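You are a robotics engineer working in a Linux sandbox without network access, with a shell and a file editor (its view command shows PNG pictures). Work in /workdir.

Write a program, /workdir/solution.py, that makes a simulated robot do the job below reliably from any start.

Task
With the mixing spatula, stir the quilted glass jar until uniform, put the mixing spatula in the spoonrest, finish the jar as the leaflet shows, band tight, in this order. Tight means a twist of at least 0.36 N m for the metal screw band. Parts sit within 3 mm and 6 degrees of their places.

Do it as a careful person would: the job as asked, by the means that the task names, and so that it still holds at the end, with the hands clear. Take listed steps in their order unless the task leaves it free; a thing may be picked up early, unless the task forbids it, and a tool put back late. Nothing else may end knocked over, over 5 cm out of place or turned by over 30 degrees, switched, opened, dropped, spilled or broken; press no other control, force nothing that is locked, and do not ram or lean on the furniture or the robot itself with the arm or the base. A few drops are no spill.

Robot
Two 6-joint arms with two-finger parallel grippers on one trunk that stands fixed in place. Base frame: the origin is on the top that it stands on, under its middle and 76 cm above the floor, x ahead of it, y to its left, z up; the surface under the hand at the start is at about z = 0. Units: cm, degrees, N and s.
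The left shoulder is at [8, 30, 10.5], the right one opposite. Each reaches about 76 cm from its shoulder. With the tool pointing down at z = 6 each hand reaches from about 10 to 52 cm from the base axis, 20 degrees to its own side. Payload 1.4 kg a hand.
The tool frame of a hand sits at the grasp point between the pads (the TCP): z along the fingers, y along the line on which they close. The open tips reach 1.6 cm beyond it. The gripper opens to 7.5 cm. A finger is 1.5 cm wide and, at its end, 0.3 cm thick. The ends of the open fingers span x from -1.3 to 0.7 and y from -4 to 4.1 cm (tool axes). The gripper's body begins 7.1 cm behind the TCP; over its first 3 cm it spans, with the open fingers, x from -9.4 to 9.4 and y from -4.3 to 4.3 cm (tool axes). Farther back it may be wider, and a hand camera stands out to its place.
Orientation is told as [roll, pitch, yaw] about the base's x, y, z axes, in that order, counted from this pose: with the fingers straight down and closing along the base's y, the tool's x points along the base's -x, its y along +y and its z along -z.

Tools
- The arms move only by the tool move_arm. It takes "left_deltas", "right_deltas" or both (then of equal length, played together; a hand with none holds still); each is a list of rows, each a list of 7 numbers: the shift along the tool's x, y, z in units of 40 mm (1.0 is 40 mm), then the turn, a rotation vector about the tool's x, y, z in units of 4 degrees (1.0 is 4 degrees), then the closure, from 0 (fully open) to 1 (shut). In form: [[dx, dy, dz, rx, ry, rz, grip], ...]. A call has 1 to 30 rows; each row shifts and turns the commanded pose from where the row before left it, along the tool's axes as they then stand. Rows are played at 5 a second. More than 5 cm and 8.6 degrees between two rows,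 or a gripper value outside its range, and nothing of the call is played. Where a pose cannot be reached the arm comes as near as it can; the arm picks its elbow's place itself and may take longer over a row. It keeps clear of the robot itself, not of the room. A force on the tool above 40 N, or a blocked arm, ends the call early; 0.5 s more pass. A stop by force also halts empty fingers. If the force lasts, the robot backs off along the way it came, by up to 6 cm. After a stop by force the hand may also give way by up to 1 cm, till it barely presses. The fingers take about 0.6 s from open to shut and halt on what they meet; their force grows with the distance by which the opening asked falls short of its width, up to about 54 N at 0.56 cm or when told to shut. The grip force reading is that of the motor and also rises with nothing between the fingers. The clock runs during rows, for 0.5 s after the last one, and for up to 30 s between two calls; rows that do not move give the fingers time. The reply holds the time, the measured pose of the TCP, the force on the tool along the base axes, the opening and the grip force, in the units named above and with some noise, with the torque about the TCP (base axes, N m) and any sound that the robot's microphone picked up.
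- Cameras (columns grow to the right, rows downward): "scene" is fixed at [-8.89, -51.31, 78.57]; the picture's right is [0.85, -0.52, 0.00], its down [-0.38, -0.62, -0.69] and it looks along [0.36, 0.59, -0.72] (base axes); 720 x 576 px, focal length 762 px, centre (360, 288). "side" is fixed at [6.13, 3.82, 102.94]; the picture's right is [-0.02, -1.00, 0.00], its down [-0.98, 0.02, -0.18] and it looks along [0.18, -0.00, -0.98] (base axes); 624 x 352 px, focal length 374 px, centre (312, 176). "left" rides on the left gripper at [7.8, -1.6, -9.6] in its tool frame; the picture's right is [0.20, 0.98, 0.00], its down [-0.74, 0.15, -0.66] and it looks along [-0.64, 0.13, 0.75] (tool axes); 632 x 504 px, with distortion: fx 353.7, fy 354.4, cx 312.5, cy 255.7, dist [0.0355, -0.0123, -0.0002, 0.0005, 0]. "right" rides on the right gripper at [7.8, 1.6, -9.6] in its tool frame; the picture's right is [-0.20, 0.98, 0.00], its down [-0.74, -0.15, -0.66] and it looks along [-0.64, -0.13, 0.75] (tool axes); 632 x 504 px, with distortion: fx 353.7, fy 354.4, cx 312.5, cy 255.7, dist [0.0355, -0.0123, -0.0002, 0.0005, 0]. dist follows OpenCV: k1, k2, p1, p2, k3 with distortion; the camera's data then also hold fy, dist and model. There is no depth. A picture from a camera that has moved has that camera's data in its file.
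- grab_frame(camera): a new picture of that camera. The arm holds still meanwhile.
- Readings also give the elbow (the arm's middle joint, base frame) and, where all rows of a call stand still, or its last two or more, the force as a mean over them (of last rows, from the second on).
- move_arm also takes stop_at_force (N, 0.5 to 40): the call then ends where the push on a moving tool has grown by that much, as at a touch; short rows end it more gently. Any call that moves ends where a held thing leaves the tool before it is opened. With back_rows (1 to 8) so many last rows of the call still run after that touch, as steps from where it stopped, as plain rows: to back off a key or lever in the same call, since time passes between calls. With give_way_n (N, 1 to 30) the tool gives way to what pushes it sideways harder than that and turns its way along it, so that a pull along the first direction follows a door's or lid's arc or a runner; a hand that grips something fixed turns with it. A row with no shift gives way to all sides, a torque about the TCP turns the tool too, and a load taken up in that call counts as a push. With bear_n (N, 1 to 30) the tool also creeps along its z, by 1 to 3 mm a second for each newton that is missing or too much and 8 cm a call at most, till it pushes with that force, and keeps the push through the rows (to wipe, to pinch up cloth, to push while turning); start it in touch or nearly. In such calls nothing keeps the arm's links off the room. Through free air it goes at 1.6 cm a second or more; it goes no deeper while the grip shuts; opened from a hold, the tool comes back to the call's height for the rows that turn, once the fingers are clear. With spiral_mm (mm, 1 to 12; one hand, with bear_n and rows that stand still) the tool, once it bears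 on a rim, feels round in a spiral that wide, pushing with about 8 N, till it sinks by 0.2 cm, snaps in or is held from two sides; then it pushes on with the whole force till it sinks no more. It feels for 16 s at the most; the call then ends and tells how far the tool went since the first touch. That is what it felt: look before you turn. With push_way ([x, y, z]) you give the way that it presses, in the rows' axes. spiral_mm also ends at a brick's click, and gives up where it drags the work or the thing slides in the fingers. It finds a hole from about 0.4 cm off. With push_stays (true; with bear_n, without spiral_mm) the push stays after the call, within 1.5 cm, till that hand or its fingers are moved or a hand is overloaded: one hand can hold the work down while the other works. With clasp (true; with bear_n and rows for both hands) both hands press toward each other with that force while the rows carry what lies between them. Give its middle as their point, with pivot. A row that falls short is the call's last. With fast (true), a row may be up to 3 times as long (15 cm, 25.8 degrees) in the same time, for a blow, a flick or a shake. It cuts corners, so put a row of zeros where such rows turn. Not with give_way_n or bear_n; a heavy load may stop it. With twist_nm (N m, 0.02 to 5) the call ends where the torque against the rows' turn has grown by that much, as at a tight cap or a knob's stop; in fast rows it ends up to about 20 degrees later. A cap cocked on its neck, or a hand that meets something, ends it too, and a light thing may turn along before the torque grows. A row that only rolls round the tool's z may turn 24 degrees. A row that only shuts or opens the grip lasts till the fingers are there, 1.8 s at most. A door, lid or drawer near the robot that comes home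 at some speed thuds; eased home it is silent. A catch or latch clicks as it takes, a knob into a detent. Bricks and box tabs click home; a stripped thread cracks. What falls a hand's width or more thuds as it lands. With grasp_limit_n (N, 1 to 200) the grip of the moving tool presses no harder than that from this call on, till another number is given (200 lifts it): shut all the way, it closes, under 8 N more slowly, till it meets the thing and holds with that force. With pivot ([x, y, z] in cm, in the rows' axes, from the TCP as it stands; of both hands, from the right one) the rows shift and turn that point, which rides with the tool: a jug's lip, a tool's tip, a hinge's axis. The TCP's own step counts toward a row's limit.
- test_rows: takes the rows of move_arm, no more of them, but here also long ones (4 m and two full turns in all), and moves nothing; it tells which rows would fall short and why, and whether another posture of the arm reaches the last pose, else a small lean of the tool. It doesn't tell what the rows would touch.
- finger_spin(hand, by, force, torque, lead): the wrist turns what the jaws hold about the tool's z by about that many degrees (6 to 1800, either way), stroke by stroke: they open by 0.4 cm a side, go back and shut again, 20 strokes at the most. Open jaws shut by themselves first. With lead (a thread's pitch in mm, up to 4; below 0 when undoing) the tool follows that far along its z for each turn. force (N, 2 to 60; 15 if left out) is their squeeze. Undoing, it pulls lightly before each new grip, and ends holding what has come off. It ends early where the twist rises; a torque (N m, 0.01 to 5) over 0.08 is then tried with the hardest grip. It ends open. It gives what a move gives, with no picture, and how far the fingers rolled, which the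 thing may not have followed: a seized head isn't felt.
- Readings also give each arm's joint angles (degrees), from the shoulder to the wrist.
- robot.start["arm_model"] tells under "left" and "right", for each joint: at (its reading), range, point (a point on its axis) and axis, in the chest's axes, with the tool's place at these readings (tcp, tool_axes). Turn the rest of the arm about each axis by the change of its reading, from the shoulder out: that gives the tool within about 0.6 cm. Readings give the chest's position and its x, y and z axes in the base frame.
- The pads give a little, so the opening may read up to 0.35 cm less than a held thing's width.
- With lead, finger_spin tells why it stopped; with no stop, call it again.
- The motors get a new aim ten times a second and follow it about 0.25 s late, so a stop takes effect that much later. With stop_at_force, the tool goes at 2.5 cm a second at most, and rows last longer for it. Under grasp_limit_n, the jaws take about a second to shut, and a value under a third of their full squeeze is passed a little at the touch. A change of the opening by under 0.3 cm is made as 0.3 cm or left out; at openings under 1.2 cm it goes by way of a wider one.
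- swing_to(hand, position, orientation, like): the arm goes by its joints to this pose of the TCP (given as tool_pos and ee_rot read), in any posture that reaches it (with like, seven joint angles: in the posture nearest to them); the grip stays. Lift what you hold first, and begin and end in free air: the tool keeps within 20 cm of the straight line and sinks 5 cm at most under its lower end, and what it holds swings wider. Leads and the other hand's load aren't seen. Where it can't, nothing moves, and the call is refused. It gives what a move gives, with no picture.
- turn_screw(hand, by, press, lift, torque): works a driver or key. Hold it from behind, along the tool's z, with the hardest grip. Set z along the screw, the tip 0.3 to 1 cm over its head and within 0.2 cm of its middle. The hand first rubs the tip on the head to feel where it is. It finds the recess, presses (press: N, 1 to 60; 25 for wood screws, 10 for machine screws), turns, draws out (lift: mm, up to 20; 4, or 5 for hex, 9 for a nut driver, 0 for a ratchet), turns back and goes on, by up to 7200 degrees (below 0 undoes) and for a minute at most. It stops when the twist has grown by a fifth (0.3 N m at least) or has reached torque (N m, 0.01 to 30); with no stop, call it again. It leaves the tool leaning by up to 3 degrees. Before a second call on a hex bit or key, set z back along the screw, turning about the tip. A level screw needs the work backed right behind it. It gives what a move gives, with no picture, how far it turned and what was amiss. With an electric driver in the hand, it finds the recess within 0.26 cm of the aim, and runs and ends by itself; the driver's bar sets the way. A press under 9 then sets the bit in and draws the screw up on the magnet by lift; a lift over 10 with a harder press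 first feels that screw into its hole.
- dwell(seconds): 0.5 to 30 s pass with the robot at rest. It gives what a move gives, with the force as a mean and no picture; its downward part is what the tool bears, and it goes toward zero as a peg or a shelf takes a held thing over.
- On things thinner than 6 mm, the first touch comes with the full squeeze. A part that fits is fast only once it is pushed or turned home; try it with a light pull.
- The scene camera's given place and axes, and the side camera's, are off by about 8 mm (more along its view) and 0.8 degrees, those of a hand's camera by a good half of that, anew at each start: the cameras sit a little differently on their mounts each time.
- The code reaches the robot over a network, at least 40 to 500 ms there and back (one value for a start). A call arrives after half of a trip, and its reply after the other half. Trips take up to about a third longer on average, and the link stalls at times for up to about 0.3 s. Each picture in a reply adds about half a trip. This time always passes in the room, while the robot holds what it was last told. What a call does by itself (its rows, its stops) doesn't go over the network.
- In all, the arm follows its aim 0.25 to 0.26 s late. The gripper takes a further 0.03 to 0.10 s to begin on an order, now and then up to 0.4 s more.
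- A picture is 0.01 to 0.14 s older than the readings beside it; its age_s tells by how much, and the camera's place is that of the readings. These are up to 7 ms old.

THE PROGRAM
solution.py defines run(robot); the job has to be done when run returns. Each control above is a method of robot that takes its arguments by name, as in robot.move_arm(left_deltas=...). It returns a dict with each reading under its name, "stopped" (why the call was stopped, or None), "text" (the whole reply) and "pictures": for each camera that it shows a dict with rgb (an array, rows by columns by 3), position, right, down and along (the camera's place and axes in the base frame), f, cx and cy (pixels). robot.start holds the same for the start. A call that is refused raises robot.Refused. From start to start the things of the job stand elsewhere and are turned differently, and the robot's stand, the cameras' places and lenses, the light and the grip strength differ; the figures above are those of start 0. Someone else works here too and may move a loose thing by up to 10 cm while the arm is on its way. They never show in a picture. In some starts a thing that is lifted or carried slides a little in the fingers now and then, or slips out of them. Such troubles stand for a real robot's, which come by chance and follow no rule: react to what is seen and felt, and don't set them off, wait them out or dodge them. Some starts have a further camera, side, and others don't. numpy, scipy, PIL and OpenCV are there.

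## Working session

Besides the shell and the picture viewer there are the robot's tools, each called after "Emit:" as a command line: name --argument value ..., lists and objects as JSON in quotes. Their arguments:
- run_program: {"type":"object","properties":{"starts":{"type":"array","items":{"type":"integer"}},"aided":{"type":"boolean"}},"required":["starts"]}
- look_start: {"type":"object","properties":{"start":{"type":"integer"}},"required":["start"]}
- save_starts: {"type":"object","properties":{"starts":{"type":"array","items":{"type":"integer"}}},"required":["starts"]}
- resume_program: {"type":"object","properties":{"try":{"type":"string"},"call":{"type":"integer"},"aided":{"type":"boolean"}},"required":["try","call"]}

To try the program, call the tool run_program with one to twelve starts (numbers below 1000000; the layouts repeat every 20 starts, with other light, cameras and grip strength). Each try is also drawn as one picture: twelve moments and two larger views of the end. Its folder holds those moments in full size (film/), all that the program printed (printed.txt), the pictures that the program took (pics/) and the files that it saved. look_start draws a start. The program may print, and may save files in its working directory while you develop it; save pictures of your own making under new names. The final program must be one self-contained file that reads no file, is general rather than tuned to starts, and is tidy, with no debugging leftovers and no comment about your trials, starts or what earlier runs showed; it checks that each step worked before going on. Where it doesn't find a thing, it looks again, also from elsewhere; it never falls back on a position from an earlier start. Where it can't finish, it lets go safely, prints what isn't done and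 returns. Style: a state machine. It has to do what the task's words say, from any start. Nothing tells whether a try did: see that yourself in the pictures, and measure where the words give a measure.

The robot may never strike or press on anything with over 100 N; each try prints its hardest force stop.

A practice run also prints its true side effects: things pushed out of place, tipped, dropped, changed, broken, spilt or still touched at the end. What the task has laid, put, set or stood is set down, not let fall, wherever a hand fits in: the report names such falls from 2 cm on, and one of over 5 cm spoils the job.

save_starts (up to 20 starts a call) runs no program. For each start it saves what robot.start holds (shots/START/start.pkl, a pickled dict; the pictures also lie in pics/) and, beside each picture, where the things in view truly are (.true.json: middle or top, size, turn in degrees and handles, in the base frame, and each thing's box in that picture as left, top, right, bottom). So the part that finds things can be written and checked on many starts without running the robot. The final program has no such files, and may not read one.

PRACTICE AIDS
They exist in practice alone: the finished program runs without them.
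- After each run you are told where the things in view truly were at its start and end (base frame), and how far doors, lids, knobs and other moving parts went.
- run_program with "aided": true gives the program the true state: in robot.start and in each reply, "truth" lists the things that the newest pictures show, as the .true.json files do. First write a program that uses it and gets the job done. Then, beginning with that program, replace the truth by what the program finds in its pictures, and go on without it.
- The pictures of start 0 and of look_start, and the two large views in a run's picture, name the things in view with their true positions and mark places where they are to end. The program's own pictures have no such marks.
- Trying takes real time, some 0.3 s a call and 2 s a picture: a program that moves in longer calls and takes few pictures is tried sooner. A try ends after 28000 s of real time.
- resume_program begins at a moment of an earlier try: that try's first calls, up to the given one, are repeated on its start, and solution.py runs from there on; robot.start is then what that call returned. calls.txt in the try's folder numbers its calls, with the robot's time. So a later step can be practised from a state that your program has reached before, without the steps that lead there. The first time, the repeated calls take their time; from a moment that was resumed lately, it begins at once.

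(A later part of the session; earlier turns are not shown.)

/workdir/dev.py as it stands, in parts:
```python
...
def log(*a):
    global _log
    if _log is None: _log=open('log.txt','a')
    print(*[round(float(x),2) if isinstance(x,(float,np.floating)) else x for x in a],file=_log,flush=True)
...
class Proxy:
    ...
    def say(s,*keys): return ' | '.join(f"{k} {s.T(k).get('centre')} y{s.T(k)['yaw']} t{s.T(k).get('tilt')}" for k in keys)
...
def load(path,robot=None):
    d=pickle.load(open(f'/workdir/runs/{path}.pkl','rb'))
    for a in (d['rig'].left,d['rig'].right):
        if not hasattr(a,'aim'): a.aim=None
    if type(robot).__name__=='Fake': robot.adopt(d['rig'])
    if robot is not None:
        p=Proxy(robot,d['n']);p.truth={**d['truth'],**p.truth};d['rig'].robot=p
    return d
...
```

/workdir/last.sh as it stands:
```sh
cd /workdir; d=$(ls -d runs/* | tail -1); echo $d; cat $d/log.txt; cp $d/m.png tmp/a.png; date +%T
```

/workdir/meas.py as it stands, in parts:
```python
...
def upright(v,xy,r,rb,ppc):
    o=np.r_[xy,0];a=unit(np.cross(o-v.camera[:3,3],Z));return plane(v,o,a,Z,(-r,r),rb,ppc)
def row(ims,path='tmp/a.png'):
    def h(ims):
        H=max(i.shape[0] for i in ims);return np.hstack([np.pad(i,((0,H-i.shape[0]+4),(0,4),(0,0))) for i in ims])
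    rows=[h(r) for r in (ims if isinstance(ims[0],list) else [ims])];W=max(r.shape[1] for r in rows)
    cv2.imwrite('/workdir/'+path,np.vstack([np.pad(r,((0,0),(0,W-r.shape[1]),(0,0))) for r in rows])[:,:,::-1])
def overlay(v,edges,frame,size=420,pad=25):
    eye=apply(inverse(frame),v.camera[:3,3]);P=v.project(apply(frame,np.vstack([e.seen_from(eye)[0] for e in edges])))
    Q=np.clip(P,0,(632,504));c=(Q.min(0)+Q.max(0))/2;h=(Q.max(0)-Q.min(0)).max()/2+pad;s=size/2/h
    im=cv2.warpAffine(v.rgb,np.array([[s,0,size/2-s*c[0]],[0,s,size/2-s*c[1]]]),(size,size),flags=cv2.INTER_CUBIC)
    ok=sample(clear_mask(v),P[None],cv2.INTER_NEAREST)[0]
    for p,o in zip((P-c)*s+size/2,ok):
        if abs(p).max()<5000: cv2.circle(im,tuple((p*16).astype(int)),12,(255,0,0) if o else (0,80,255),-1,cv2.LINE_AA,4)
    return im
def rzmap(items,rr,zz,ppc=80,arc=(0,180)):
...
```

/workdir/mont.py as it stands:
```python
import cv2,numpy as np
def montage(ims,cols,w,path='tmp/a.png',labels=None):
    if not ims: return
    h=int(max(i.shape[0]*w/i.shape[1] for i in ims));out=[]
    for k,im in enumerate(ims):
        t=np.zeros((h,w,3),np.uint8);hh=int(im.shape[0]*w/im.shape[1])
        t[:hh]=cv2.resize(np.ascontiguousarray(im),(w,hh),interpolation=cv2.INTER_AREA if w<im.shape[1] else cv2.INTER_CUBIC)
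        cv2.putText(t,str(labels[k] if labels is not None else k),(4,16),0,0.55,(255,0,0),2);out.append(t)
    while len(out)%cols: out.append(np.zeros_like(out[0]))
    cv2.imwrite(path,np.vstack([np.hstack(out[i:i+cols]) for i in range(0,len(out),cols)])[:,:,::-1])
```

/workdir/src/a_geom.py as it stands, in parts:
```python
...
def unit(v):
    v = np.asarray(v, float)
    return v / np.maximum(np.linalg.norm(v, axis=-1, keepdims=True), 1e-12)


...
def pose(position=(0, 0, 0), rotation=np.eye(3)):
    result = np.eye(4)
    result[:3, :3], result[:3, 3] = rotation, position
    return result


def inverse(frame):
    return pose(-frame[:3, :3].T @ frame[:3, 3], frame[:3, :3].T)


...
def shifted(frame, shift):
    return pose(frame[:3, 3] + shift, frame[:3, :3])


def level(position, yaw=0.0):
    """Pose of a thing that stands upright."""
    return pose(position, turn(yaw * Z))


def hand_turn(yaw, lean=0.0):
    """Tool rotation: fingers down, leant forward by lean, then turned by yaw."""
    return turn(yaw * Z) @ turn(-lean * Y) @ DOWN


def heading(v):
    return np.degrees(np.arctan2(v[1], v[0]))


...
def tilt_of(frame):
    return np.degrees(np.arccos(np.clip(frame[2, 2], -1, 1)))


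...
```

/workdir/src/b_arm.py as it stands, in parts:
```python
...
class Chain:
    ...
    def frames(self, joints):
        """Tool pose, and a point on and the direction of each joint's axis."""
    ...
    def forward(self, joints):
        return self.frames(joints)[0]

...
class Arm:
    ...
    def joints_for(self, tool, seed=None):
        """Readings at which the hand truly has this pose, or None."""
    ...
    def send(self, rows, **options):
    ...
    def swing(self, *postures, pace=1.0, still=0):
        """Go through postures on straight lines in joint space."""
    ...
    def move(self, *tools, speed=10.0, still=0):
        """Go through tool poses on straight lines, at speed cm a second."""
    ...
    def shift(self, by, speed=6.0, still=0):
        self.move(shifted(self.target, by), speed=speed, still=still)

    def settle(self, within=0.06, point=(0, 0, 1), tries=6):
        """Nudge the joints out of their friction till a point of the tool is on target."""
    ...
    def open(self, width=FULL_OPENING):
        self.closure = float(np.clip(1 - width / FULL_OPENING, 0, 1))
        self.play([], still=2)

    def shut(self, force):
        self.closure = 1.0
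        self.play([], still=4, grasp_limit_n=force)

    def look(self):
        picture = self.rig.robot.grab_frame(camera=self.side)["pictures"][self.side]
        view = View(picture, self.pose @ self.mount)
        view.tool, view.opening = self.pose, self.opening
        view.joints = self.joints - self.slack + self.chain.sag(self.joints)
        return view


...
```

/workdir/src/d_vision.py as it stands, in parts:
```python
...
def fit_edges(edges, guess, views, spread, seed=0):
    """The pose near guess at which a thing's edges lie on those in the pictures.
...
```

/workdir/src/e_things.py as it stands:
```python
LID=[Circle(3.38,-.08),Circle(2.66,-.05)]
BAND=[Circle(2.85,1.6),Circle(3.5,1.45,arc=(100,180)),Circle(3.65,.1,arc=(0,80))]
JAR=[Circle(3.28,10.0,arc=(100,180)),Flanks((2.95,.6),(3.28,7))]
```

View /workdir/tmp/a.png

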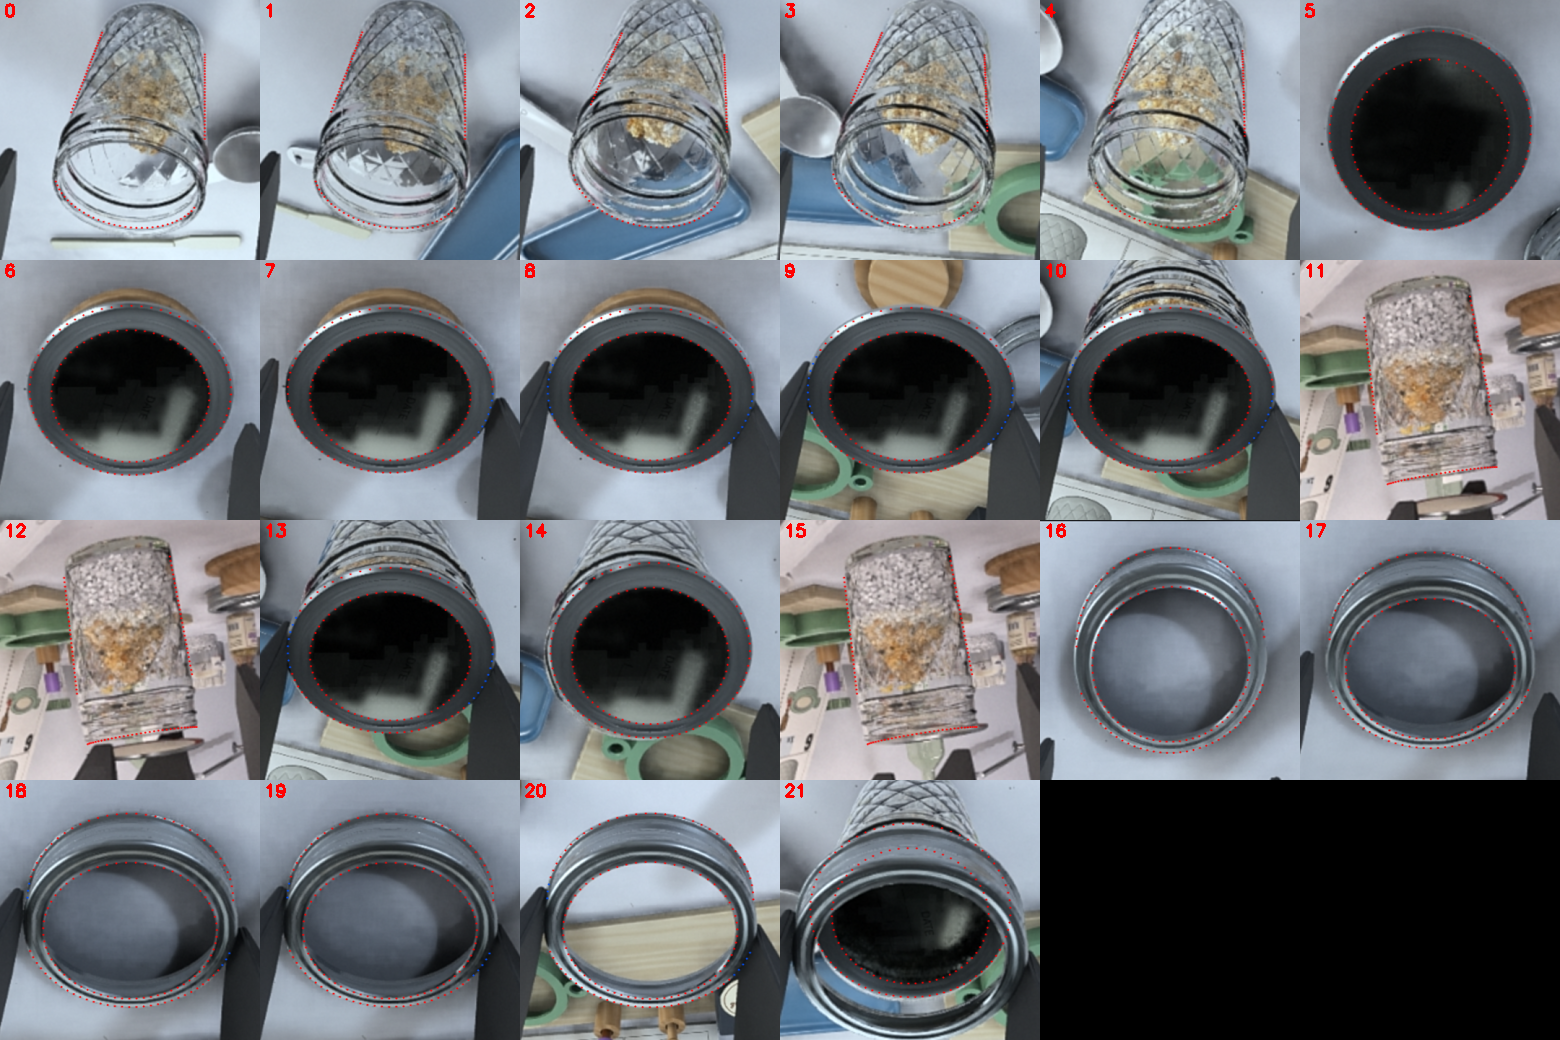

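```bash
cd /workdir
cat > t.py <<'E'
from meas import *
V=load('017_start8/bandheld')['V'];F=level([30.83,5.02,-.22])
it=[(V['jar%d'%k],F) for k in range(5)]
row([[rzmap(it,(2.2,4),(7,10.8),100,a) for a in((0,50),(60,110),(120,180))]+[rzmap(it,(2,4),(-.7,2),100,(0,50)),rzmap([(V['o0'],F)],(2,4),(-.5,11),33,(80,90))],
 [upright(V['o0'],F[:2,3],4.2,(-1.3,12.5),45),upright(V['jar2'],F[:2,3],4.4,(-3,13.5),38),upright(load('009_start8/out')['V'][0],F[:2,3],4.2,(-1.8,12),45)]])
E
python t.py
```

```text
(no output)
```

View /workdir/tmp/a.png

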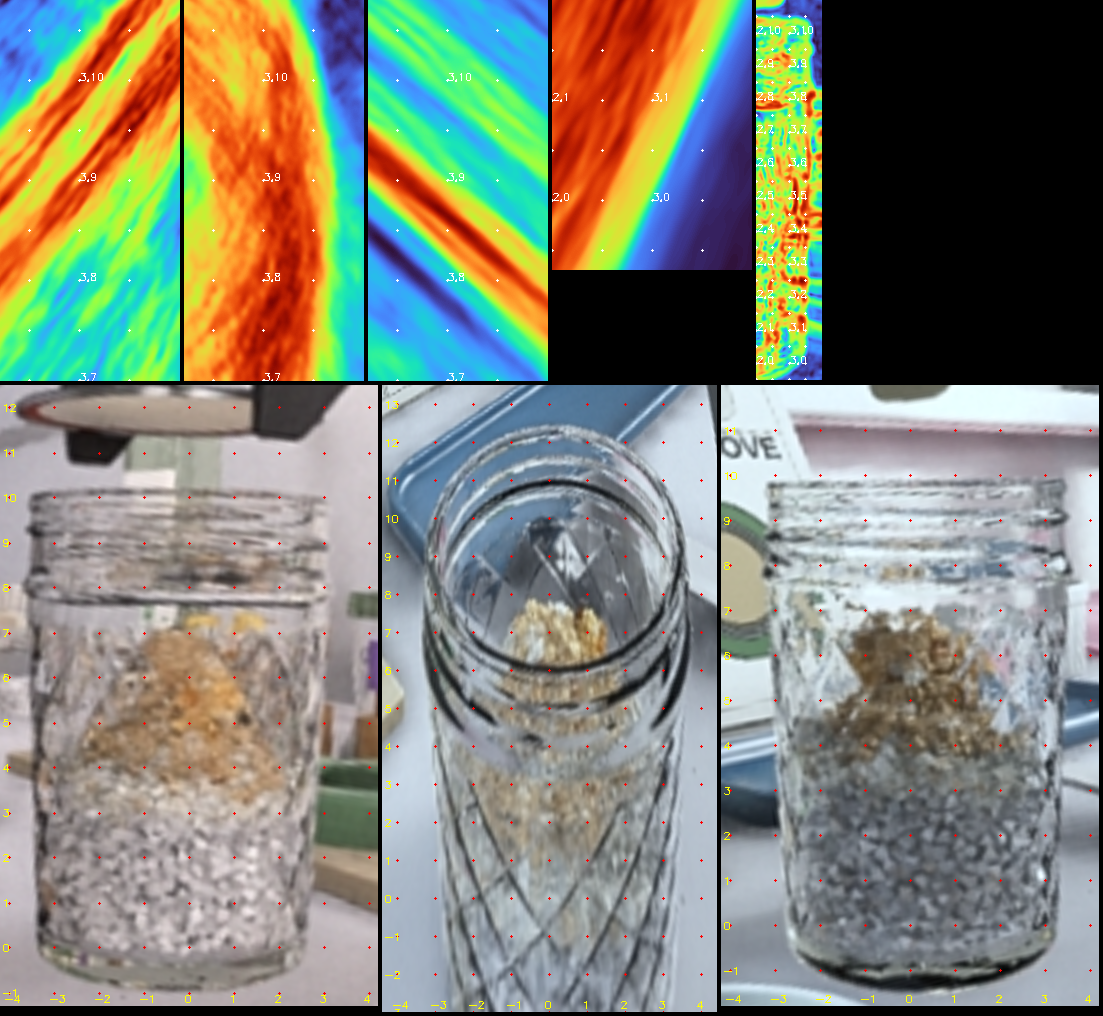

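```bash
cd /workdir; sed -i 's/^JAR=.*/JAR=[Circle(3.25,10.0,arc=(90,180)),Circle(3.0,10.05,arc=(0,60)),Circle(3.0,.4,arc=(0,60)),Flanks((3.0,.6),(3.2,7))]/' src/e_things.py
cat > t.py <<'E'
from meas import *
V=load('017_start8/bandheld')['V'];F=level([30.83,5.02,-.22])
for ks in([0],[1],[2],[3],[4],[0,4],[0,2,4],[1,3],range(5)):
    G,s=fit_edges(JAR,level([31.1,5.1,0]),[V['jar%d'%k] for k in ks],[.4,.4,.3,0,0,0]);print(ks,G[:3,3]-F[:3,3],round(s,2))
E
python t.py
cat > lab2.py <<'E'
from meas import *
class Lab:
    def __init__(s,robot,name,keys):
        s.d=load(name,robot);s.rig=s.d['rig'];s.R=s.rig.robot;s.L=s.rig.left;s.O=s.rig.right;s.ims=[];s.V={};s.keys=keys;s.A=s.L;s.was={}
    def st(s,tag):
        t=[s.R.say(k) for k in s.keys];n=' | '.join(x for x,k in zip(t,s.keys) if s.was.get(k)!=x);s.was=dict(zip(s.keys,t))
        log(tag,'tcp',s.A.pose[:3,3],'w',s.A.opening,'F',s.A.force.round(1),'T',s.A.torque,n)
    def see(s,tag,E,F,sp,a=None,show=True):
        v=(a or s.A).look();s.V[tag]=v;G,q=fit_edges(E,F,[v],sp)
        if show: s.ims.append(overlay(v,E,G,360))
        s.st('%d %s %s t%.1f y%.1f q%.2f'%(len(s.ims)-1,tag,G[:3,3],tilt_of(G),heading(G[:3,0]),q));return G
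    def snap(s,tag,a=None):
        v=(a or s.A).look();s.V[tag]=v;s.ims.append(v.rgb[:420,106:526]);s.st('%d %s'%(len(s.ims)-1,tag));return v
    def save(s,name,**k): save(name,s.rig,V=s.V,**k)
    def __enter__(s): return s
    def __exit__(s,*a): montage(s.ims,5,300,'m.png')
E
cat > solution.py <<'E'
import sys; sys.path.insert(0,'/workdir')
from lab2 import *
def run(robot):
    with Lab(robot,'017_start8/lidheld',('flat','quilted','band')) as b:
        L,O,see=b.L,b.O,b.see;hold=b.d['hold'];jar=level([30.85,5.02,-.22]);top=shifted(jar,10.3*Z)
        L.move(shifted(top,.8*Z)@inverse(hold),speed=2);L.settle(.06);L.open();top=see('lid7',LID,top,[.2,.2,.2,4,4,0])
        for yaw in (10,-80):
            H=hand_turn(yaw);L.move(pose(top[:3,3]+2.2*Z,H),speed=8,still=2);top=see('c',LID,top,[.2,.2,.2,0,0,0])
            L.move(pose(top[:3,3]+.3*Z,H),speed=2);L.settle(.08);L.shut(10);b.st('shut');L.open();L.shift(2*Z);top=see('c',LID,top,[.2,.2,.2,0,0,0])
        L.move(pose(top[:3,3]+4*Z,hand_turn(40)),still=2);top=see('c',LID,top,[.2,.2,.2,0,0,0])
        band=level([28.3,24.75,0]);H=hand_turn(-20,0)
        L.move(pose(band[:3,3]+13*Z,H),pose(band[:3,3]+3.7*Z,H),speed=8,still=2);band=see('band1',BAND,band,[.2,.2,.2,0,0,0])
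        L.move(pose(band[:3,3]+3.4*Z,H),speed=2);L.settle(.08);L.shift([0,0,-1.3],speed=2,still=2)
        L.shut(54);hold=inverse(L.pose)@band
        L.shift([0,0,11.5]);hold=inverse(L.pose)@see('band4',BAND,L.pose@hold,[.2,.2,.2,2,2,0]);hold=pose(hold[:3,3],DOWN);log('hold',hold[:3,3])
        L.move(level(top[:3,3]+1*Z,40)@inverse(hold),level(top[:3,3]+.3*Z,40)@inverse(hold),speed=6);L.settle(.05,tries=10);b.snap('o',O)
        b.save('bandheld',hold=hold,jar=jar,top=top)
        for k in range(5): L.shift(-.5*Z,speed=1,still=3);b.snap('o',O)
        b.save('bandon',hold=hold,jar=jar,top=top)
E
python dry.py | tail -1
```

```text
[0] [-0.52 -0.46 -0.5 ] 0.68
[1] [-0.23 -0.35 -0.25] 0.71
[2] [ 0.04 -0.43 -0.61] 0.65
[3] [-0.29 -0.01  0.34] 0.69
[4] [ 0.08  0.2  -0.4 ] 0.67
[0, 4] [-0.12  0.08  0.08] 0.58
[0, 2, 4] [-0.13  0.07  0.08] 0.52
[1, 3] [-0.22 -0.04  0.24] 0.58
range(0, 5) [-0.24 -0.03  0.28] 0.54
dry ok 60 s
```

Emit:
resume_program --try "017_start8" --call 91 --aided true

```text
start 8: the program ran to its end; ended at 231 s after 51 calls; force stops 0; side effects: scrub jar/cap is still touched; picture: runs/018_start8/film.png
truly, at the start (base frame, cm): mixing spatula middle [24.7, -13.4, 0.3], turned -8.0 degrees; quilted glass jar middle [31.1, 5.1, 5.1], turned -90.0 degrees; spoonrest inside top [42.0, -7.5, 0.4], turned -90.0 degrees; flat metal lid middle [26.0, 14.8, 2.1], turned -86.0 degrees; round scrub label middle [42.6, 30.9, 3.9], turned -88.0 degrees; jar collar middle [41.9, 12.6, 1.7], turned -88.0 degrees; small wooden scoop middle [46.0, 24.6, 4.5], turned -88.0 degrees; essential oil vial middle [46.1, 19.1, 3.6], turned -88.0 degrees; metal screw band middle [28.5, 24.9, 0.8], turned -60.0 degrees; jar finishing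 board middle [42.5, 20.0, 2.0], turned -88.0 degrees; lid middle [33.5, 41.5, 7.5], turned -80.0 degrees; vanilla cap middle [26.0, 34.5, 9.8], turned -78.0 degrees; medium measuring spoon middle [30.9, -25.0, 0.6], turned 7.0 degrees; small measuring spoon middle [29.1, -29.9, 0.5], turned -2.0 degrees; lavender oil bottle middle [33.5, 41.5, 4.0], turned -80.0 degrees; vanilla extract bottle middle [26.0, 34.5, 5.1], turned -78.0 degrees
truly, at the end (base frame, cm): mixing spatula middle [24.7, -13.4, 0.3], turned -8.0 degrees; quilted glass jar middle [30.8, 5.3, 5.2], turned -90.0 degrees; spoonrest inside top [42.0, -7.5, 0.4], turned -90.0 degrees; flat metal lid middle [30.6, 5.5, 10.3], turned -86.0 degrees; round scrub label middle [42.6, 30.9, 3.9], turned -88.0 degrees; jar collar middle [41.9, 12.6, 1.7], turned -88.0 degrees; small wooden scoop middle [46.0, 24.6, 4.5], turned -88.0 degrees; essential oil vial middle [46.1, 19.1, 3.6], turned -88.0 degrees; metal screw band middle [30.8, 5.6, 11.2], turned 0.0 degrees; large measuring spoon middle [31.5, -4.2, 0.9], turned 20.0 degrees; wooden lid rest middle [26.0, 14.8, 1.0], turned -86.0 degrees; medium measuring spoon middle [30.9, -25.0, 0.6], turned 7.0 degrees; spoonrest middle [42.0, -7.5, 0.6], turned -90.0 degrees; small measuring spoon middle [29.1, -29.9, 0.5], turned -2.0 degrees; jar finishing board middle [42.5, 20.0, 2.0], turned -88.0 degrees; jar leaflet middle [59.5, 7.6, 13.3], turned -90.0 degrees
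saved bandheld call 132
saved bandon call 142
```

```bash
sh /workdir/last.sh
```

```text
runs/018_start8
0 lid7 [30.92  5.09 10.  ] t0.4 y-0.0 q0.74 tcp [30.94  5.03 11.58] w 7.51 F [ 0.1 -0.4  0.7] T [0.04 0.02 0.02] flat [31.1, 5.2, 10.2] y-86.0 t0 | quilted [31.1, 5.1, 5.1] y-90.0 t0 | band [28.5, 24.9, 0.8] y-60.0 t0
1 c [30.85  5.1  10.  ] t0.4 y-0.0 q0.75 tcp [30.95  5.13 12.07] w 7.51 F [-1.5  1.1 -0.8] T [-0.03 -0.04  0.03] 
shut tcp [30.81  5.1  10.33] w 6.66 F [ 0.7 -1.  -0.1] T [ 0.06 -0.02 -0.05] 
2 c [30.89  5.13 10.  ] t0.4 y-0.0 q0.75 tcp [30.78  5.11 12.23] w 7.45 F [ 0.1  1.  -0.3] T [ 0.01 -0.01 -0.02] 
3 c [30.84  4.82 10.04] t0.4 y-0.0 q0.70 tcp [30.82  5.11 12.07] w 7.45 F [ 1.6 -1.8  0.8] T [-0.02  0.03 -0.03] 
shut tcp [30.8   4.92 10.32] w 6.64 F [-0.5  0.1 -0.2] T [-0.01 -0.05 -0.02] 
4 c [30.78  4.89  9.96] t0.4 y-0.0 q0.68 tcp [30.76  4.92 12.26] w 7.51 F [-1.8  1.1 -0.5] T [0.01 0.01 0.05] 
5 c [30.78  5.19 10.07] t0.4 y-0.0 q0.77 tcp [30.85  4.69 13.96] w 7.51 F [ 0.8 -0.7  0.3] T [ 0.01 -0.01  0.02] 
6 band1 [28.25 24.7  -0.05] t0.0 y0.0 q0.74 tcp [28.25 24.73  3.65] w 7.51 F [-0.2  0.3  0.5] T [0.01 0.   0.04] 
7 band4 [28.13 24.71 11.56] t0.6 y-0.0 q0.69 tcp [28.15 24.7  13.51] w 7.18 F [-0.3  0.4 -0.6] T [-0.03 -0.03  0.01] band [28.4, 24.8, 12.3] y-60.0 t0
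hold [0.01 0.   1.95]
8 o tcp [30.84  5.18 12.34] w 7.18 F [-0.6  1.  -1. ] T [0.02 0.   0.03] band [31.3, 5.3, 11.2] y-1.0 t1
saved bandheld call 132
9 o tcp [30.93  5.13 12.25] w 7.18 F [ 1.6 -1.   6.4] T [0.18 0.08 0.01] flat [31.1, 5.2, 10.3] y-86.0 t1
10 o tcp [30.88  5.17 12.23] w 7.18 F [ 1.9 -1.2  9.3] T [0.23 0.17 0.03] flat [31.0, 5.2, 10.3] y-86.0 t1 | band [31.3, 5.3, 11.2] y0.0 t1
11 o tcp [30.74  5.3  12.15] w 7.18 F [ 1.7 -0.2 12.2] T [ 0.32  0.23 -0.02] flat [30.9, 5.4, 10.3] y-86.0 t2 | quilted [31.0, 5.2, 5.1] y-90.0 t1 | band [31.1, 5.5, 11.2] y0.0 t1
12 o tcp [30.53  5.33 12.15] w 7.18 F [ 1.6 -0.1 13.9] T [ 0.35  0.28 -0.03] flat [30.7, 5.4, 10.3] y-86.0 t3 | quilted [30.9, 5.2, 5.2] y-90.0 t3 | band [30.9, 5.5, 11.2] y0.0 t2
13 o tcp [30.37  5.37 12.14] w 7.18 F [ 1.   0.4 15.9] T [ 0.43  0.27 -0.02] flat [30.6, 5.5, 10.3] y-86.0 t3 | quilted [30.8, 5.3, 5.2] y-90.0 t3 | band [30.8, 5.6, 11.2] y0.0 t2
saved bandon call 142
17:59:56
```

View /workdir/tmp/a.png

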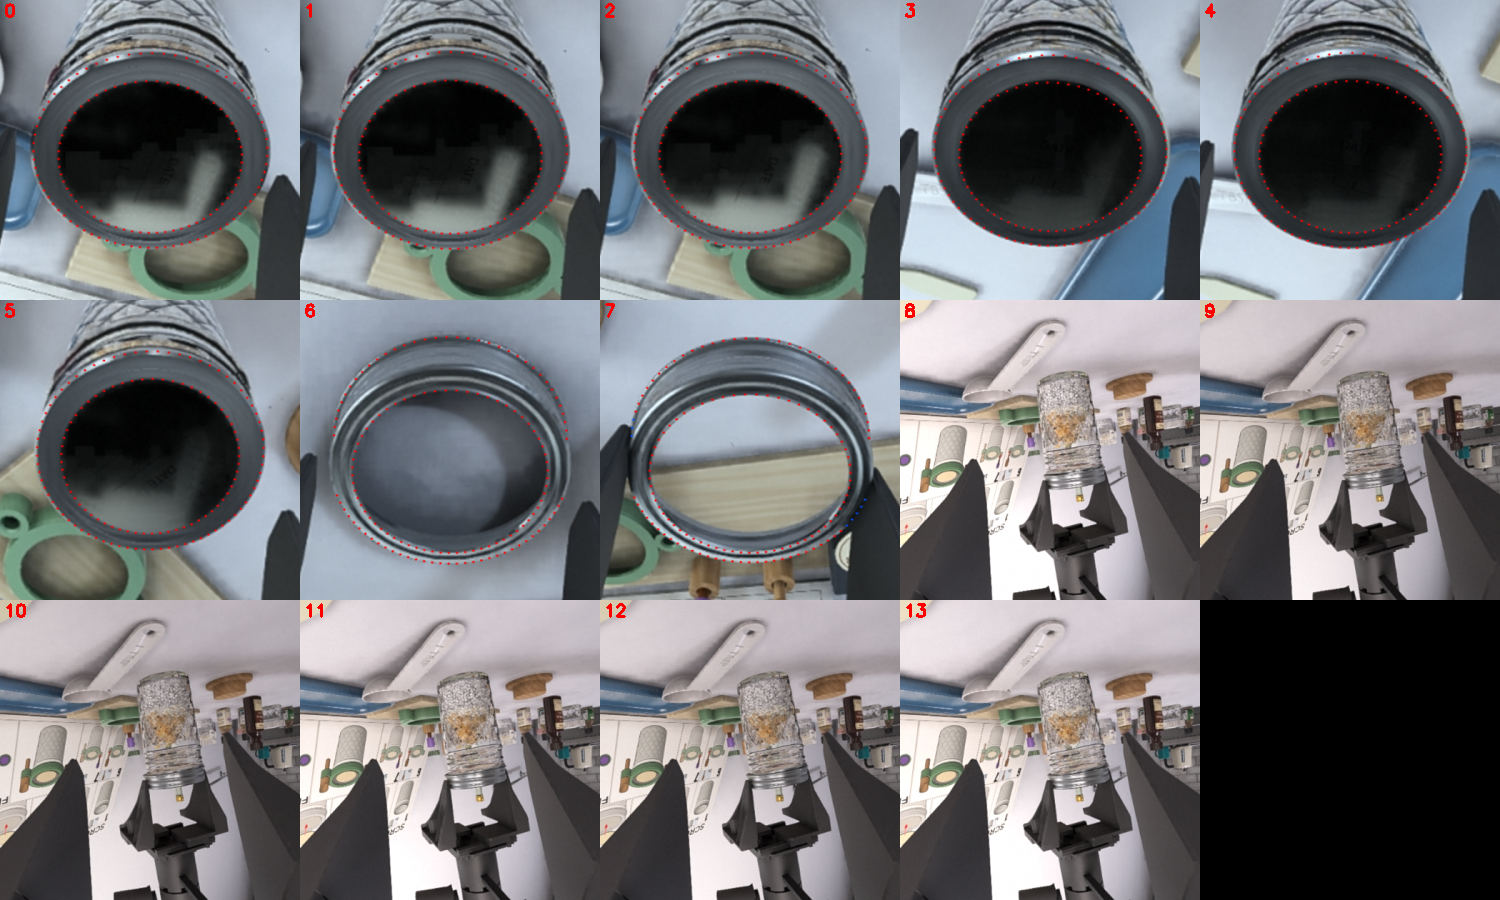

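```bash
cd /workdir
cat > solution.py <<'E'
import sys; sys.path.insert(0,'/workdir')
from lab2 import *
def run(robot):
    with Lab(robot,'018_start8/bandheld',('flat','quilted','band')) as b:
        L=b.L;D=[]
        def rec(j): D.append((j,L.goal+L.lead,L.joints.copy(),L.force.copy(),L.torque.copy(),np.array(b.R.last['left_tool_pos'])))
        L.shift(3*Z,still=2);rec(-1)
        for j in (3,4,1,0):
            L.send([L.row(L.goal,L.lead-np.eye(6)[j]*L.lead[j])]);rec(j)
            for s in [1]*16+[-1]*26:
                L.send([L.row(L.goal,L.lead+np.eye(6)[j]*s*(.04 if j==0 else .08 if j==1 else .06))]);rec(j)
        L.send([L.row(L.goal,np.zeros(6))])
        rng=np.random.default_rng(0)
        for k in range(30): L.send([L.row(L.goal,rng.uniform(-1,1,6)*FRICTION)]+[[0]*6+[1]]*3);rec(9)
        pickle.dump(D,open('D.pkl','wb'))
E
python dry.py | tail -1
cat > t.py <<'E'
from dev import *
D=pickle.load(open(sorted(glob.glob('runs/*/D.pkl'))[-1],'rb'));L=load('018_start8/bandheld')['rig'].left
T,P,A=L.chain.frames(D[0][2]);J=np.cross(A,T[:3,3]-P)
for j in (3,4,1,0):
    d=[x for x in D if x[0]==j];m=np.array([(x[5]-d[0][5])@unit(J[j]) for x in d])
    print(j,'mm/step',round(10*np.linalg.norm(J[j])*np.radians(d[1][1][j]-d[0][1][j]),2),(100*m).round().astype(int));print('  lag',(100*np.array([x[1][j]-x[2][j] for x in d])).round().astype(int))
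tau=np.array([J@x[3]/100+A@x[4] for x in D]);lag=np.array([x[1]-x[2] for x in D])
for j in range(6):
    p=np.polyfit(lag[:,j],tau[:,j],1);print(j,p*[57.3,1],np.std(tau[:,j]-np.polyval(p,lag[:,j])))
E
```

```text
dry ok 243 s
```

Emit:
resume_program --try "018_start8" --call 132 --aided true

```text
start 8: the program ran to its end; ended at 451 s after 204 calls; force stops 0; side effects: scrub jar/cap is still touched; picture: runs/019_start8/film.png
truly, at the start (base frame, cm): mixing spatula middle [24.7, -13.4, 0.3], turned -8.0 degrees; quilted glass jar middle [31.1, 5.1, 5.1], turned -90.0 degrees; spoonrest inside top [42.0, -7.5, 0.4], turned -90.0 degrees; flat metal lid middle [26.0, 14.8, 2.1], turned -86.0 degrees; round scrub label middle [42.6, 30.9, 3.9], turned -88.0 degrees; jar collar middle [41.9, 12.6, 1.7], turned -88.0 degrees; small wooden scoop middle [46.0, 24.6, 4.5], turned -88.0 degrees; essential oil vial middle [46.1, 19.1, 3.6], turned -88.0 degrees; metal screw band middle [28.5, 24.9, 0.8], turned -60.0 degrees; jar finishing board middle [42.5, 20.0, 2.0], turned -88.0 degrees; lid middle [33.5, 41.5, 7.5], turned -80.0 degrees; vanilla cap middle [26.0, 34.5, 9.8], turned -78.0 degrees; medium measuring spoon middle [30.9, -25.0, 0.6], turned 7.0 degrees; small measuring spoon middle [29.1, -29.9, 0.5], turned -2.0 degrees; lavender oil bottle middle [33.5, 41.5, 4.0], turned -80.0 degrees; vanilla extract bottle middle [26.0, 34.5, 5.1], turned -78.0 degrees
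truly, at the end (base frame, cm): mixing spatula middle [24.7, -13.4, 0.3], turned -8.0 degrees; quilted glass jar middle [31.1, 5.1, 5.1], turned -90.0 degrees; spoonrest inside top [42.0, -7.5, 0.4], turned -90.0 degrees; flat metal lid middle [31.1, 5.2, 10.2], turned -86.0 degrees; round scrub label middle [42.6, 30.9, 3.9], turned -88.0 degrees; jar collar middle [41.9, 12.6, 1.7], turned -88.0 degrees; small wooden scoop middle [46.0, 24.6, 4.5], turned -88.0 degrees; essential oil vial middle [46.1, 19.1, 3.6], turned -88.0 degrees; metal screw band middle [31.1, 5.5, 14.0], turned -1.0 degrees; large measuring spoon middle [31.5, -4.2, 0.9], turned 20.0 degrees; medium measuring spoon middle [30.9, -25.0, 0.6], turned 7.0 degrees; wooden lid rest middle [26.0, 14.8, 1.0], turned -86.0 degrees; spoonrest middle [42.0, -7.5, 0.6], turned -90.0 degrees; small measuring spoon middle [29.1, -29.9, 0.5], turned -2.0 degrees; jar finishing board middle [42.5, 20.0, 2.0], turned -88.0 degrees; jar leaflet middle [59.5, 7.6, 13.3], turned -90.0 degrees
```

```bash
cd /workdir; python t.py
```

```text
3 mm/step 0.25 [  0   1   0  -1  -1  -1  -2   7   6   6   6   5   5   8   7   7   7   7   7   7   7   7   6   7   4   0   1   1   1   0   0  -1  -1 -19 -19 -20 -20 -20 -20 -20 -20 -21 -39]
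  lag [-26  -6  -3   2   8  15  20   5   9  13  19  25  31  39  45  51  57  51  45  38  32  29  22  14   0   2  -4  -7 -16 -22 -26 -33 -41  -5   2 -18 -24 -27 -33 -40 -46 -39 -13]
4 mm/step 0.18 [ 0  0  1  1  4  4  8  8  8  9  9 11 11 11 16 16 19 16 16 16 17 18 19 15 15 14 12 12 12 15 13 13 13  3  6  8  8  7  4  4  1 -2 -2]
  lag [ -6   0   6  12  19  25   9  15  21  27  33  19  25  31  37  43  30  33  27  21  15  19   3  -3  -9 -15 -21 -27 -33 -19 -25 -31 -37 -43 -49 -45 -51 -57 -63 -69 -73 -28 -34]
1 mm/step 0.47 [  0   0   0   0   5   5   6   6   4   5   7   7   6   7   7   8   8   8   9   9   9   9   8   8   8   6   6   8   7   7   6   6   5   4   3   2   2   2   1   0 -10 -10 -11]
  lag [ -56  -49  -33  -26  -24  -16   -2    7   14   23   27   35   38   45   53   57   65   57   53   42   34   29   14    9    1   -8  -12  -23  -23  -31  -39  -47  -51  -59  -62  -69  -77  -83  -93  -99 -100 -108 -108]
0 mm/step 0.25 [ 0  1  1  1  1  9 10 10 11 17 17 23 24 32 46 46 47 47 48 48 47 47 39 39 39 39 39 35 43 39 32 34 33 33 31 31 30 30 30 26 26 26 22]
  lag [ 30  33  37  41  45  37  40  44  47  41  45  40  43  34  12  16  19  14   9   5   3  -1  14  10   6   2  -2   0 -17 -14  -7 -15 -18 -22 -21 -25 -28 -37 -39 -38 -42 -46 -43]
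0 [-16.32   0.02] 0.1646903358946158
1 [-0.79  0.06] 0.17011373025639362
2 [-32.25   0.03] 0.25873622825852555
3 [-11.43   0.02] 0.21520965966337713
4 [-2.09  0.  ] 0.08199679546645573
5 [-1.8 -0. ] 0.04141223428353198
```

```bash
cd /workdir
cat > solution.py <<'E'
import sys; sys.path.insert(0,'/workdir')
from lab2 import *
def run(robot):
    with Lab(robot,'018_start8/bandheld',('flat','quilted','band')) as b:
        L=b.L;D=[]
        def rec(j,a=L): D.append((j,a.goal+a.lead,a.joints.copy(),a.force.copy(),a.torque.copy(),a.goal.copy()))
        L.shift(3*Z,still=2);q0=L.joints.copy();L.send([L.row(q0,np.zeros(6))]);rec(-1)
        rng=np.random.default_rng(0)
        for v,(m,back,n) in enumerate((([0,0,0,1,1,1],.6,1),([0,0,0,1,1,1],1.5,1),([0,0,0,1,1,1],1.5,3),([1,1,1,1,1,1],1.0,2))):
            m=np.array(m)
            for k in range(10):
                q=q0+m*rng.uniform(-.25,.25,6)
                L.send([L.row(q-m*back,-m*FRICTION)]*1+[L.row(q-m*back,-m*FRICTION)]+[L.row(q-m*back*(1-(i+1)/n),m*FRICTION) for i in range(n)]);rec(v)
        O=b.O;O.open(0);O.swing(O.joints_for(pose([20,-6,8],hand_turn(60))));O.shift(-6*Z,still=2);O.shift(-2.5*Z,speed=1,still=3);rec(8,O)
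        for k in range(14):
            O.send([O.row(O.goal,rng.uniform(-1,1,6)*[1,1.5,1.5,1.5,2.5,3])]+[[0]*6+[1]]*3);rec(8,O)
        pickle.dump(D,open('D.pkl','wb'))
E
python dry.py | tail -1
cat > t.py <<'E'
from dev import *
D=pickle.load(open(sorted(glob.glob('runs/*/D.pkl'))[-1],'rb'));rig=load('018_start8/bandon')['rig'];L=rig.left
for v in range(4):
    e=np.array([x[2]-x[5] for x in D if x[0]==v]);p=np.array([L.chain.forward(x[2])[:3,3]-L.chain.forward(x[5])[:3,3] for x in D if x[0]==v]);print(v,e.mean(0),e.std(0),p.std(0))
def tq(a,q,F,M): T,P,A=a.chain.frames(q);return np.cross(A,T[:3,3]-P)@F/100+A@M
print(tq(L,L.joints,L.force,L.torque),L.joints-L.goal-L.lead)
d=[x for x in D if x[0]==8];tau=np.array([tq(rig.right,*x[2:5]) for x in d]);lag=np.array([x[2]-x[1] for x in d])
for j in range(6):
    p=np.polyfit(lag[:,j],tau[:,j],1);print(j,p*[57.3,1],np.std(tau[:,j]-np.polyval(p,lag[:,j])).round(2),tau[:,j].mean().round(2),lag[:,j].mean().round(2),lag[:,j].std().round(2))
E
```

```text
dry ok 104 s
```

Emit:
resume_program --try "018_start8" --call 132 --aided true

```text
start 8: the program crashed; ended at 291 s after 45 calls; force stops 0; side effects: scrub jar/cap is still touched; picture: runs/020_start8/film.png
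truly, at the start (base frame, cm): mixing spatula middle [24.7, -13.4, 0.3], turned -8.0 degrees; quilted glass jar middle [31.1, 5.1, 5.1], turned -90.0 degrees; spoonrest inside top [42.0, -7.5, 0.4], turned -90.0 degrees; flat metal lid middle [26.0, 14.8, 2.1], turned -86.0 degrees; round scrub label middle [42.6, 30.9, 3.9], turned -88.0 degrees; jar collar middle [41.9, 12.6, 1.7], turned -88.0 degrees; small wooden scoop middle [46.0, 24.6, 4.5], turned -88.0 degrees; essential oil vial middle [46.1, 19.1, 3.6], turned -88.0 degrees; metal screw band middle [28.5, 24.9, 0.8], turned -60.0 degrees; jar finishing board middle [42.5, 20.0, 2.0], turned -88.0 degrees; lid middle [33.5, 41.5, 7.5], turned -80.0 degrees; vanilla cap middle [26.0, 34.5, 9.8], turned -78.0 degrees; medium measuring spoon middle [30.9, -25.0, 0.6], turned 7.0 degrees; small measuring spoon middle [29.1, -29.9, 0.5], turned -2.0 degrees; lavender oil bottle middle [33.5, 41.5, 4.0], turned -80.0 degrees; vanilla extract bottle middle [26.0, 34.5, 5.1], turned -78.0 degrees
truly, at the end (base frame, cm): mixing spatula middle [24.7, -13.4, 0.3], turned -8.0 degrees; quilted glass jar middle [31.1, 5.1, 5.1], turned -90.0 degrees; spoonrest inside top [42.0, -7.5, 0.4], turned -90.0 degrees; flat metal lid middle [31.1, 5.2, 10.2], turned -86.0 degrees; round scrub label middle [42.6, 30.9, 3.9], turned -88.0 degrees; jar collar middle [41.9, 12.6, 1.7], turned -88.0 degrees; small wooden scoop middle [46.0, 24.6, 4.5], turned -88.0 degrees; essential oil vial middle [46.1, 19.1, 3.6], turned -88.0 degrees; metal screw band middle [31.4, 5.7, 14.3], turned 0.0 degrees; large measuring spoon middle [31.5, -4.2, 0.9], turned 20.0 degrees; wooden lid rest middle [26.0, 14.8, 1.0], turned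 -86.0 degrees; medium measuring spoon middle [30.9, -25.0, 0.6], turned 7.0 degrees; spoonrest middle [42.0, -7.5, 0.6], turned -90.0 degrees; small measuring spoon middle [29.1, -29.9, 0.5], turned -2.0 degrees; jar finishing board middle [42.5, 20.0, 2.0], turned -88.0 degrees; jar leaflet middle [59.5, 7.6, 13.3], turned -90.0 degrees
Traceback (most recent call last):
  File "solution.py", line 14, in run
    O=b.O;O.open(0);O.swing(O.joints_for(pose([20,-6,8],hand_turn(60))));O.shift(-6*Z,still=2);O.shift(-2.5*Z,speed=1,still=3);rec(8,O)
                    ~~~~~~~^^^^^^^^^^^^^^^^^^^^^^^^^^^^^^^^^^^^^^^^^^^^^
  File "/workdir/src/b_arm.py", line 225, in swing
    self.play(path, still)
    ~~~~~~~~~^^^^^^^^^^^^^
  File "/workdir/src/b_arm.py", line 193, in play
    self.send(rows, **options)
    ~~~~~~~~~^^^^^^^^^^^^^^^^^
  File "/workdir/src/b_arm.py", line 212, in send
    raise Stopped(f"the {self.side} arm stopped: {reply['stopped'] or 'out of reach'}")
core.Stopped: the right arm stopped: out of reach
```

```bash
cd /workdir; python t.py
```

```text
Traceback (most recent call last):
  File "/workdir/t.py", line 4, in <module>
    e=np.array([x[2]-x[5] for x in D if x[0]==v]);p=np.array([L.chain.forward(x[2])[:3,3]-L.chain.forward(x[5])[:3,3] for x in D if x[0]==v]);print(v,e.mean(0),e.std(0),p.std(0))
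                ~~~~^~~~~
ValueError: operands could not be broadcast together with shapes (6,) (3,) 
```

```bash
cd /workdir; cat runs/020_start8/log.txt
```

```text
# 176 move_arm  {'right hand out of reach, approached as far as the arm can': 'row 7 (row 7: the arm would meet the other arm; short by 0.8 cm and 6.0 degrees)'}
```

```bash
cd /workdir; sed -i 's/        O=b.O;O.open(0)/        pickle.dump(D,open("D.pkl","wb"));L.swing(PARK);O=b.O;O.open(0)/' solution.py; python dry.py | tail -1
```

```text
dry ok 107 s
```

Emit:
resume_program --try "018_start8" --call 132 --aided true

```text
start 8: the program ran to its end; ended at 323 s after 61 calls; force stops 0; side effects: scrub jar/cap is still touched; picture: runs/021_start8/film.png
truly, at the start (base frame, cm): mixing spatula middle [24.7, -13.4, 0.3], turned -8.0 degrees; quilted glass jar middle [31.1, 5.1, 5.1], turned -90.0 degrees; spoonrest inside top [42.0, -7.5, 0.4], turned -90.0 degrees; flat metal lid middle [26.0, 14.8, 2.1], turned -86.0 degrees; round scrub label middle [42.6, 30.9, 3.9], turned -88.0 degrees; jar collar middle [41.9, 12.6, 1.7], turned -88.0 degrees; small wooden scoop middle [46.0, 24.6, 4.5], turned -88.0 degrees; essential oil vial middle [46.1, 19.1, 3.6], turned -88.0 degrees; metal screw band middle [28.5, 24.9, 0.8], turned -60.0 degrees; jar finishing board middle [42.5, 20.0, 2.0], turned -88.0 degrees; lid middle [33.5, 41.5, 7.5], turned -80.0 degrees; vanilla cap middle [26.0, 34.5, 9.8], turned -78.0 degrees; medium measuring spoon middle [30.9, -25.0, 0.6], turned 7.0 degrees; small measuring spoon middle [29.1, -29.9, 0.5], turned -2.0 degrees; lavender oil bottle middle [33.5, 41.5, 4.0], turned -80.0 degrees; vanilla extract bottle middle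 [26.0, 34.5, 5.1], turned -78.0 degrees
truly, at the end (base frame, cm): mixing spatula middle [24.7, -13.4, 0.3], turned -8.0 degrees; quilted glass jar middle [31.1, 5.1, 5.1], turned -90.0 degrees; spoonrest inside top [42.0, -7.5, 0.4], turned -90.0 degrees; flat metal lid middle [31.1, 5.2, 10.2], turned -86.0 degrees; round scrub label middle [42.6, 30.9, 3.9], turned -88.0 degrees; jar collar middle [41.9, 12.6, 1.7], turned -88.0 degrees; small wooden scoop middle [46.0, 24.6, 4.5], turned -88.0 degrees; essential oil vial middle [46.1, 19.1, 3.6], turned -88.0 degrees; metal screw band middle [29.3, 30.1, 18.6], turned -44.0 degrees; vanilla cap middle [26.0, 34.5, 9.8], turned -78.0 degrees; large measuring spoon middle [31.5, -4.2, 0.9], turned 20.0 degrees; vanilla extract bottle middle [26.0, 34.5, 5.1], turned -78.0 degrees; lid middle [33.5, 41.5, 7.5], turned -80.0 degrees; lavender oil bottle middle [33.5, 41.5, 4.0], turned -80.0 degrees; wooden lid rest middle [26.0, 14.8, 1.0], turned -86.0 degrees; spoonrest middle [42.0, -7.5, 0.6], turned -90.0 degrees
```

```bash
cd /workdir; python t.py
```

```text
0 [ 0.05 -0.05 -0.03  0.05  0.18  0.15] [0.06 0.03 0.04 0.13 0.06 0.11] [0.05 0.04 0.02]
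1 [ 0.02  0.01 -0.07  0.23  0.11  0.12] [0.09 0.05 0.11 0.16 0.14 0.18] [0.08 0.03 0.04]
2 [ 0.03 -0.    0.03 -0.03  0.09  0.03] [0.06 0.04 0.15 0.15 0.14 0.13] [0.04 0.05 0.05]
3 [-0.02 -0.11  0.11  0.03  0.19  0.09] [0.09 0.13 0.17 0.12 0.09 0.15] [0.04 0.04 0.06]
[-0.34 -4.68 -3.63  0.37 -0.42  0.03] [ 0.03 -2.73 -2.84  3.85 -1.28  0.04]
0 [60.82  0.04] 0.17 0.2 0.15 0.31
1 [83.91  0.15] 0.53 -4.15 -2.94 0.51
2 [83.47  0.11] 0.22 -3.08 -2.19 0.68
3 [7.2  0.09] 0.23 0.62 4.21 0.77
4 [ 9.77 -0.1 ] 0.13 -0.15 -0.3 0.96
5 [5.07 0.02] 0.05 0.05 0.33 0.58
```

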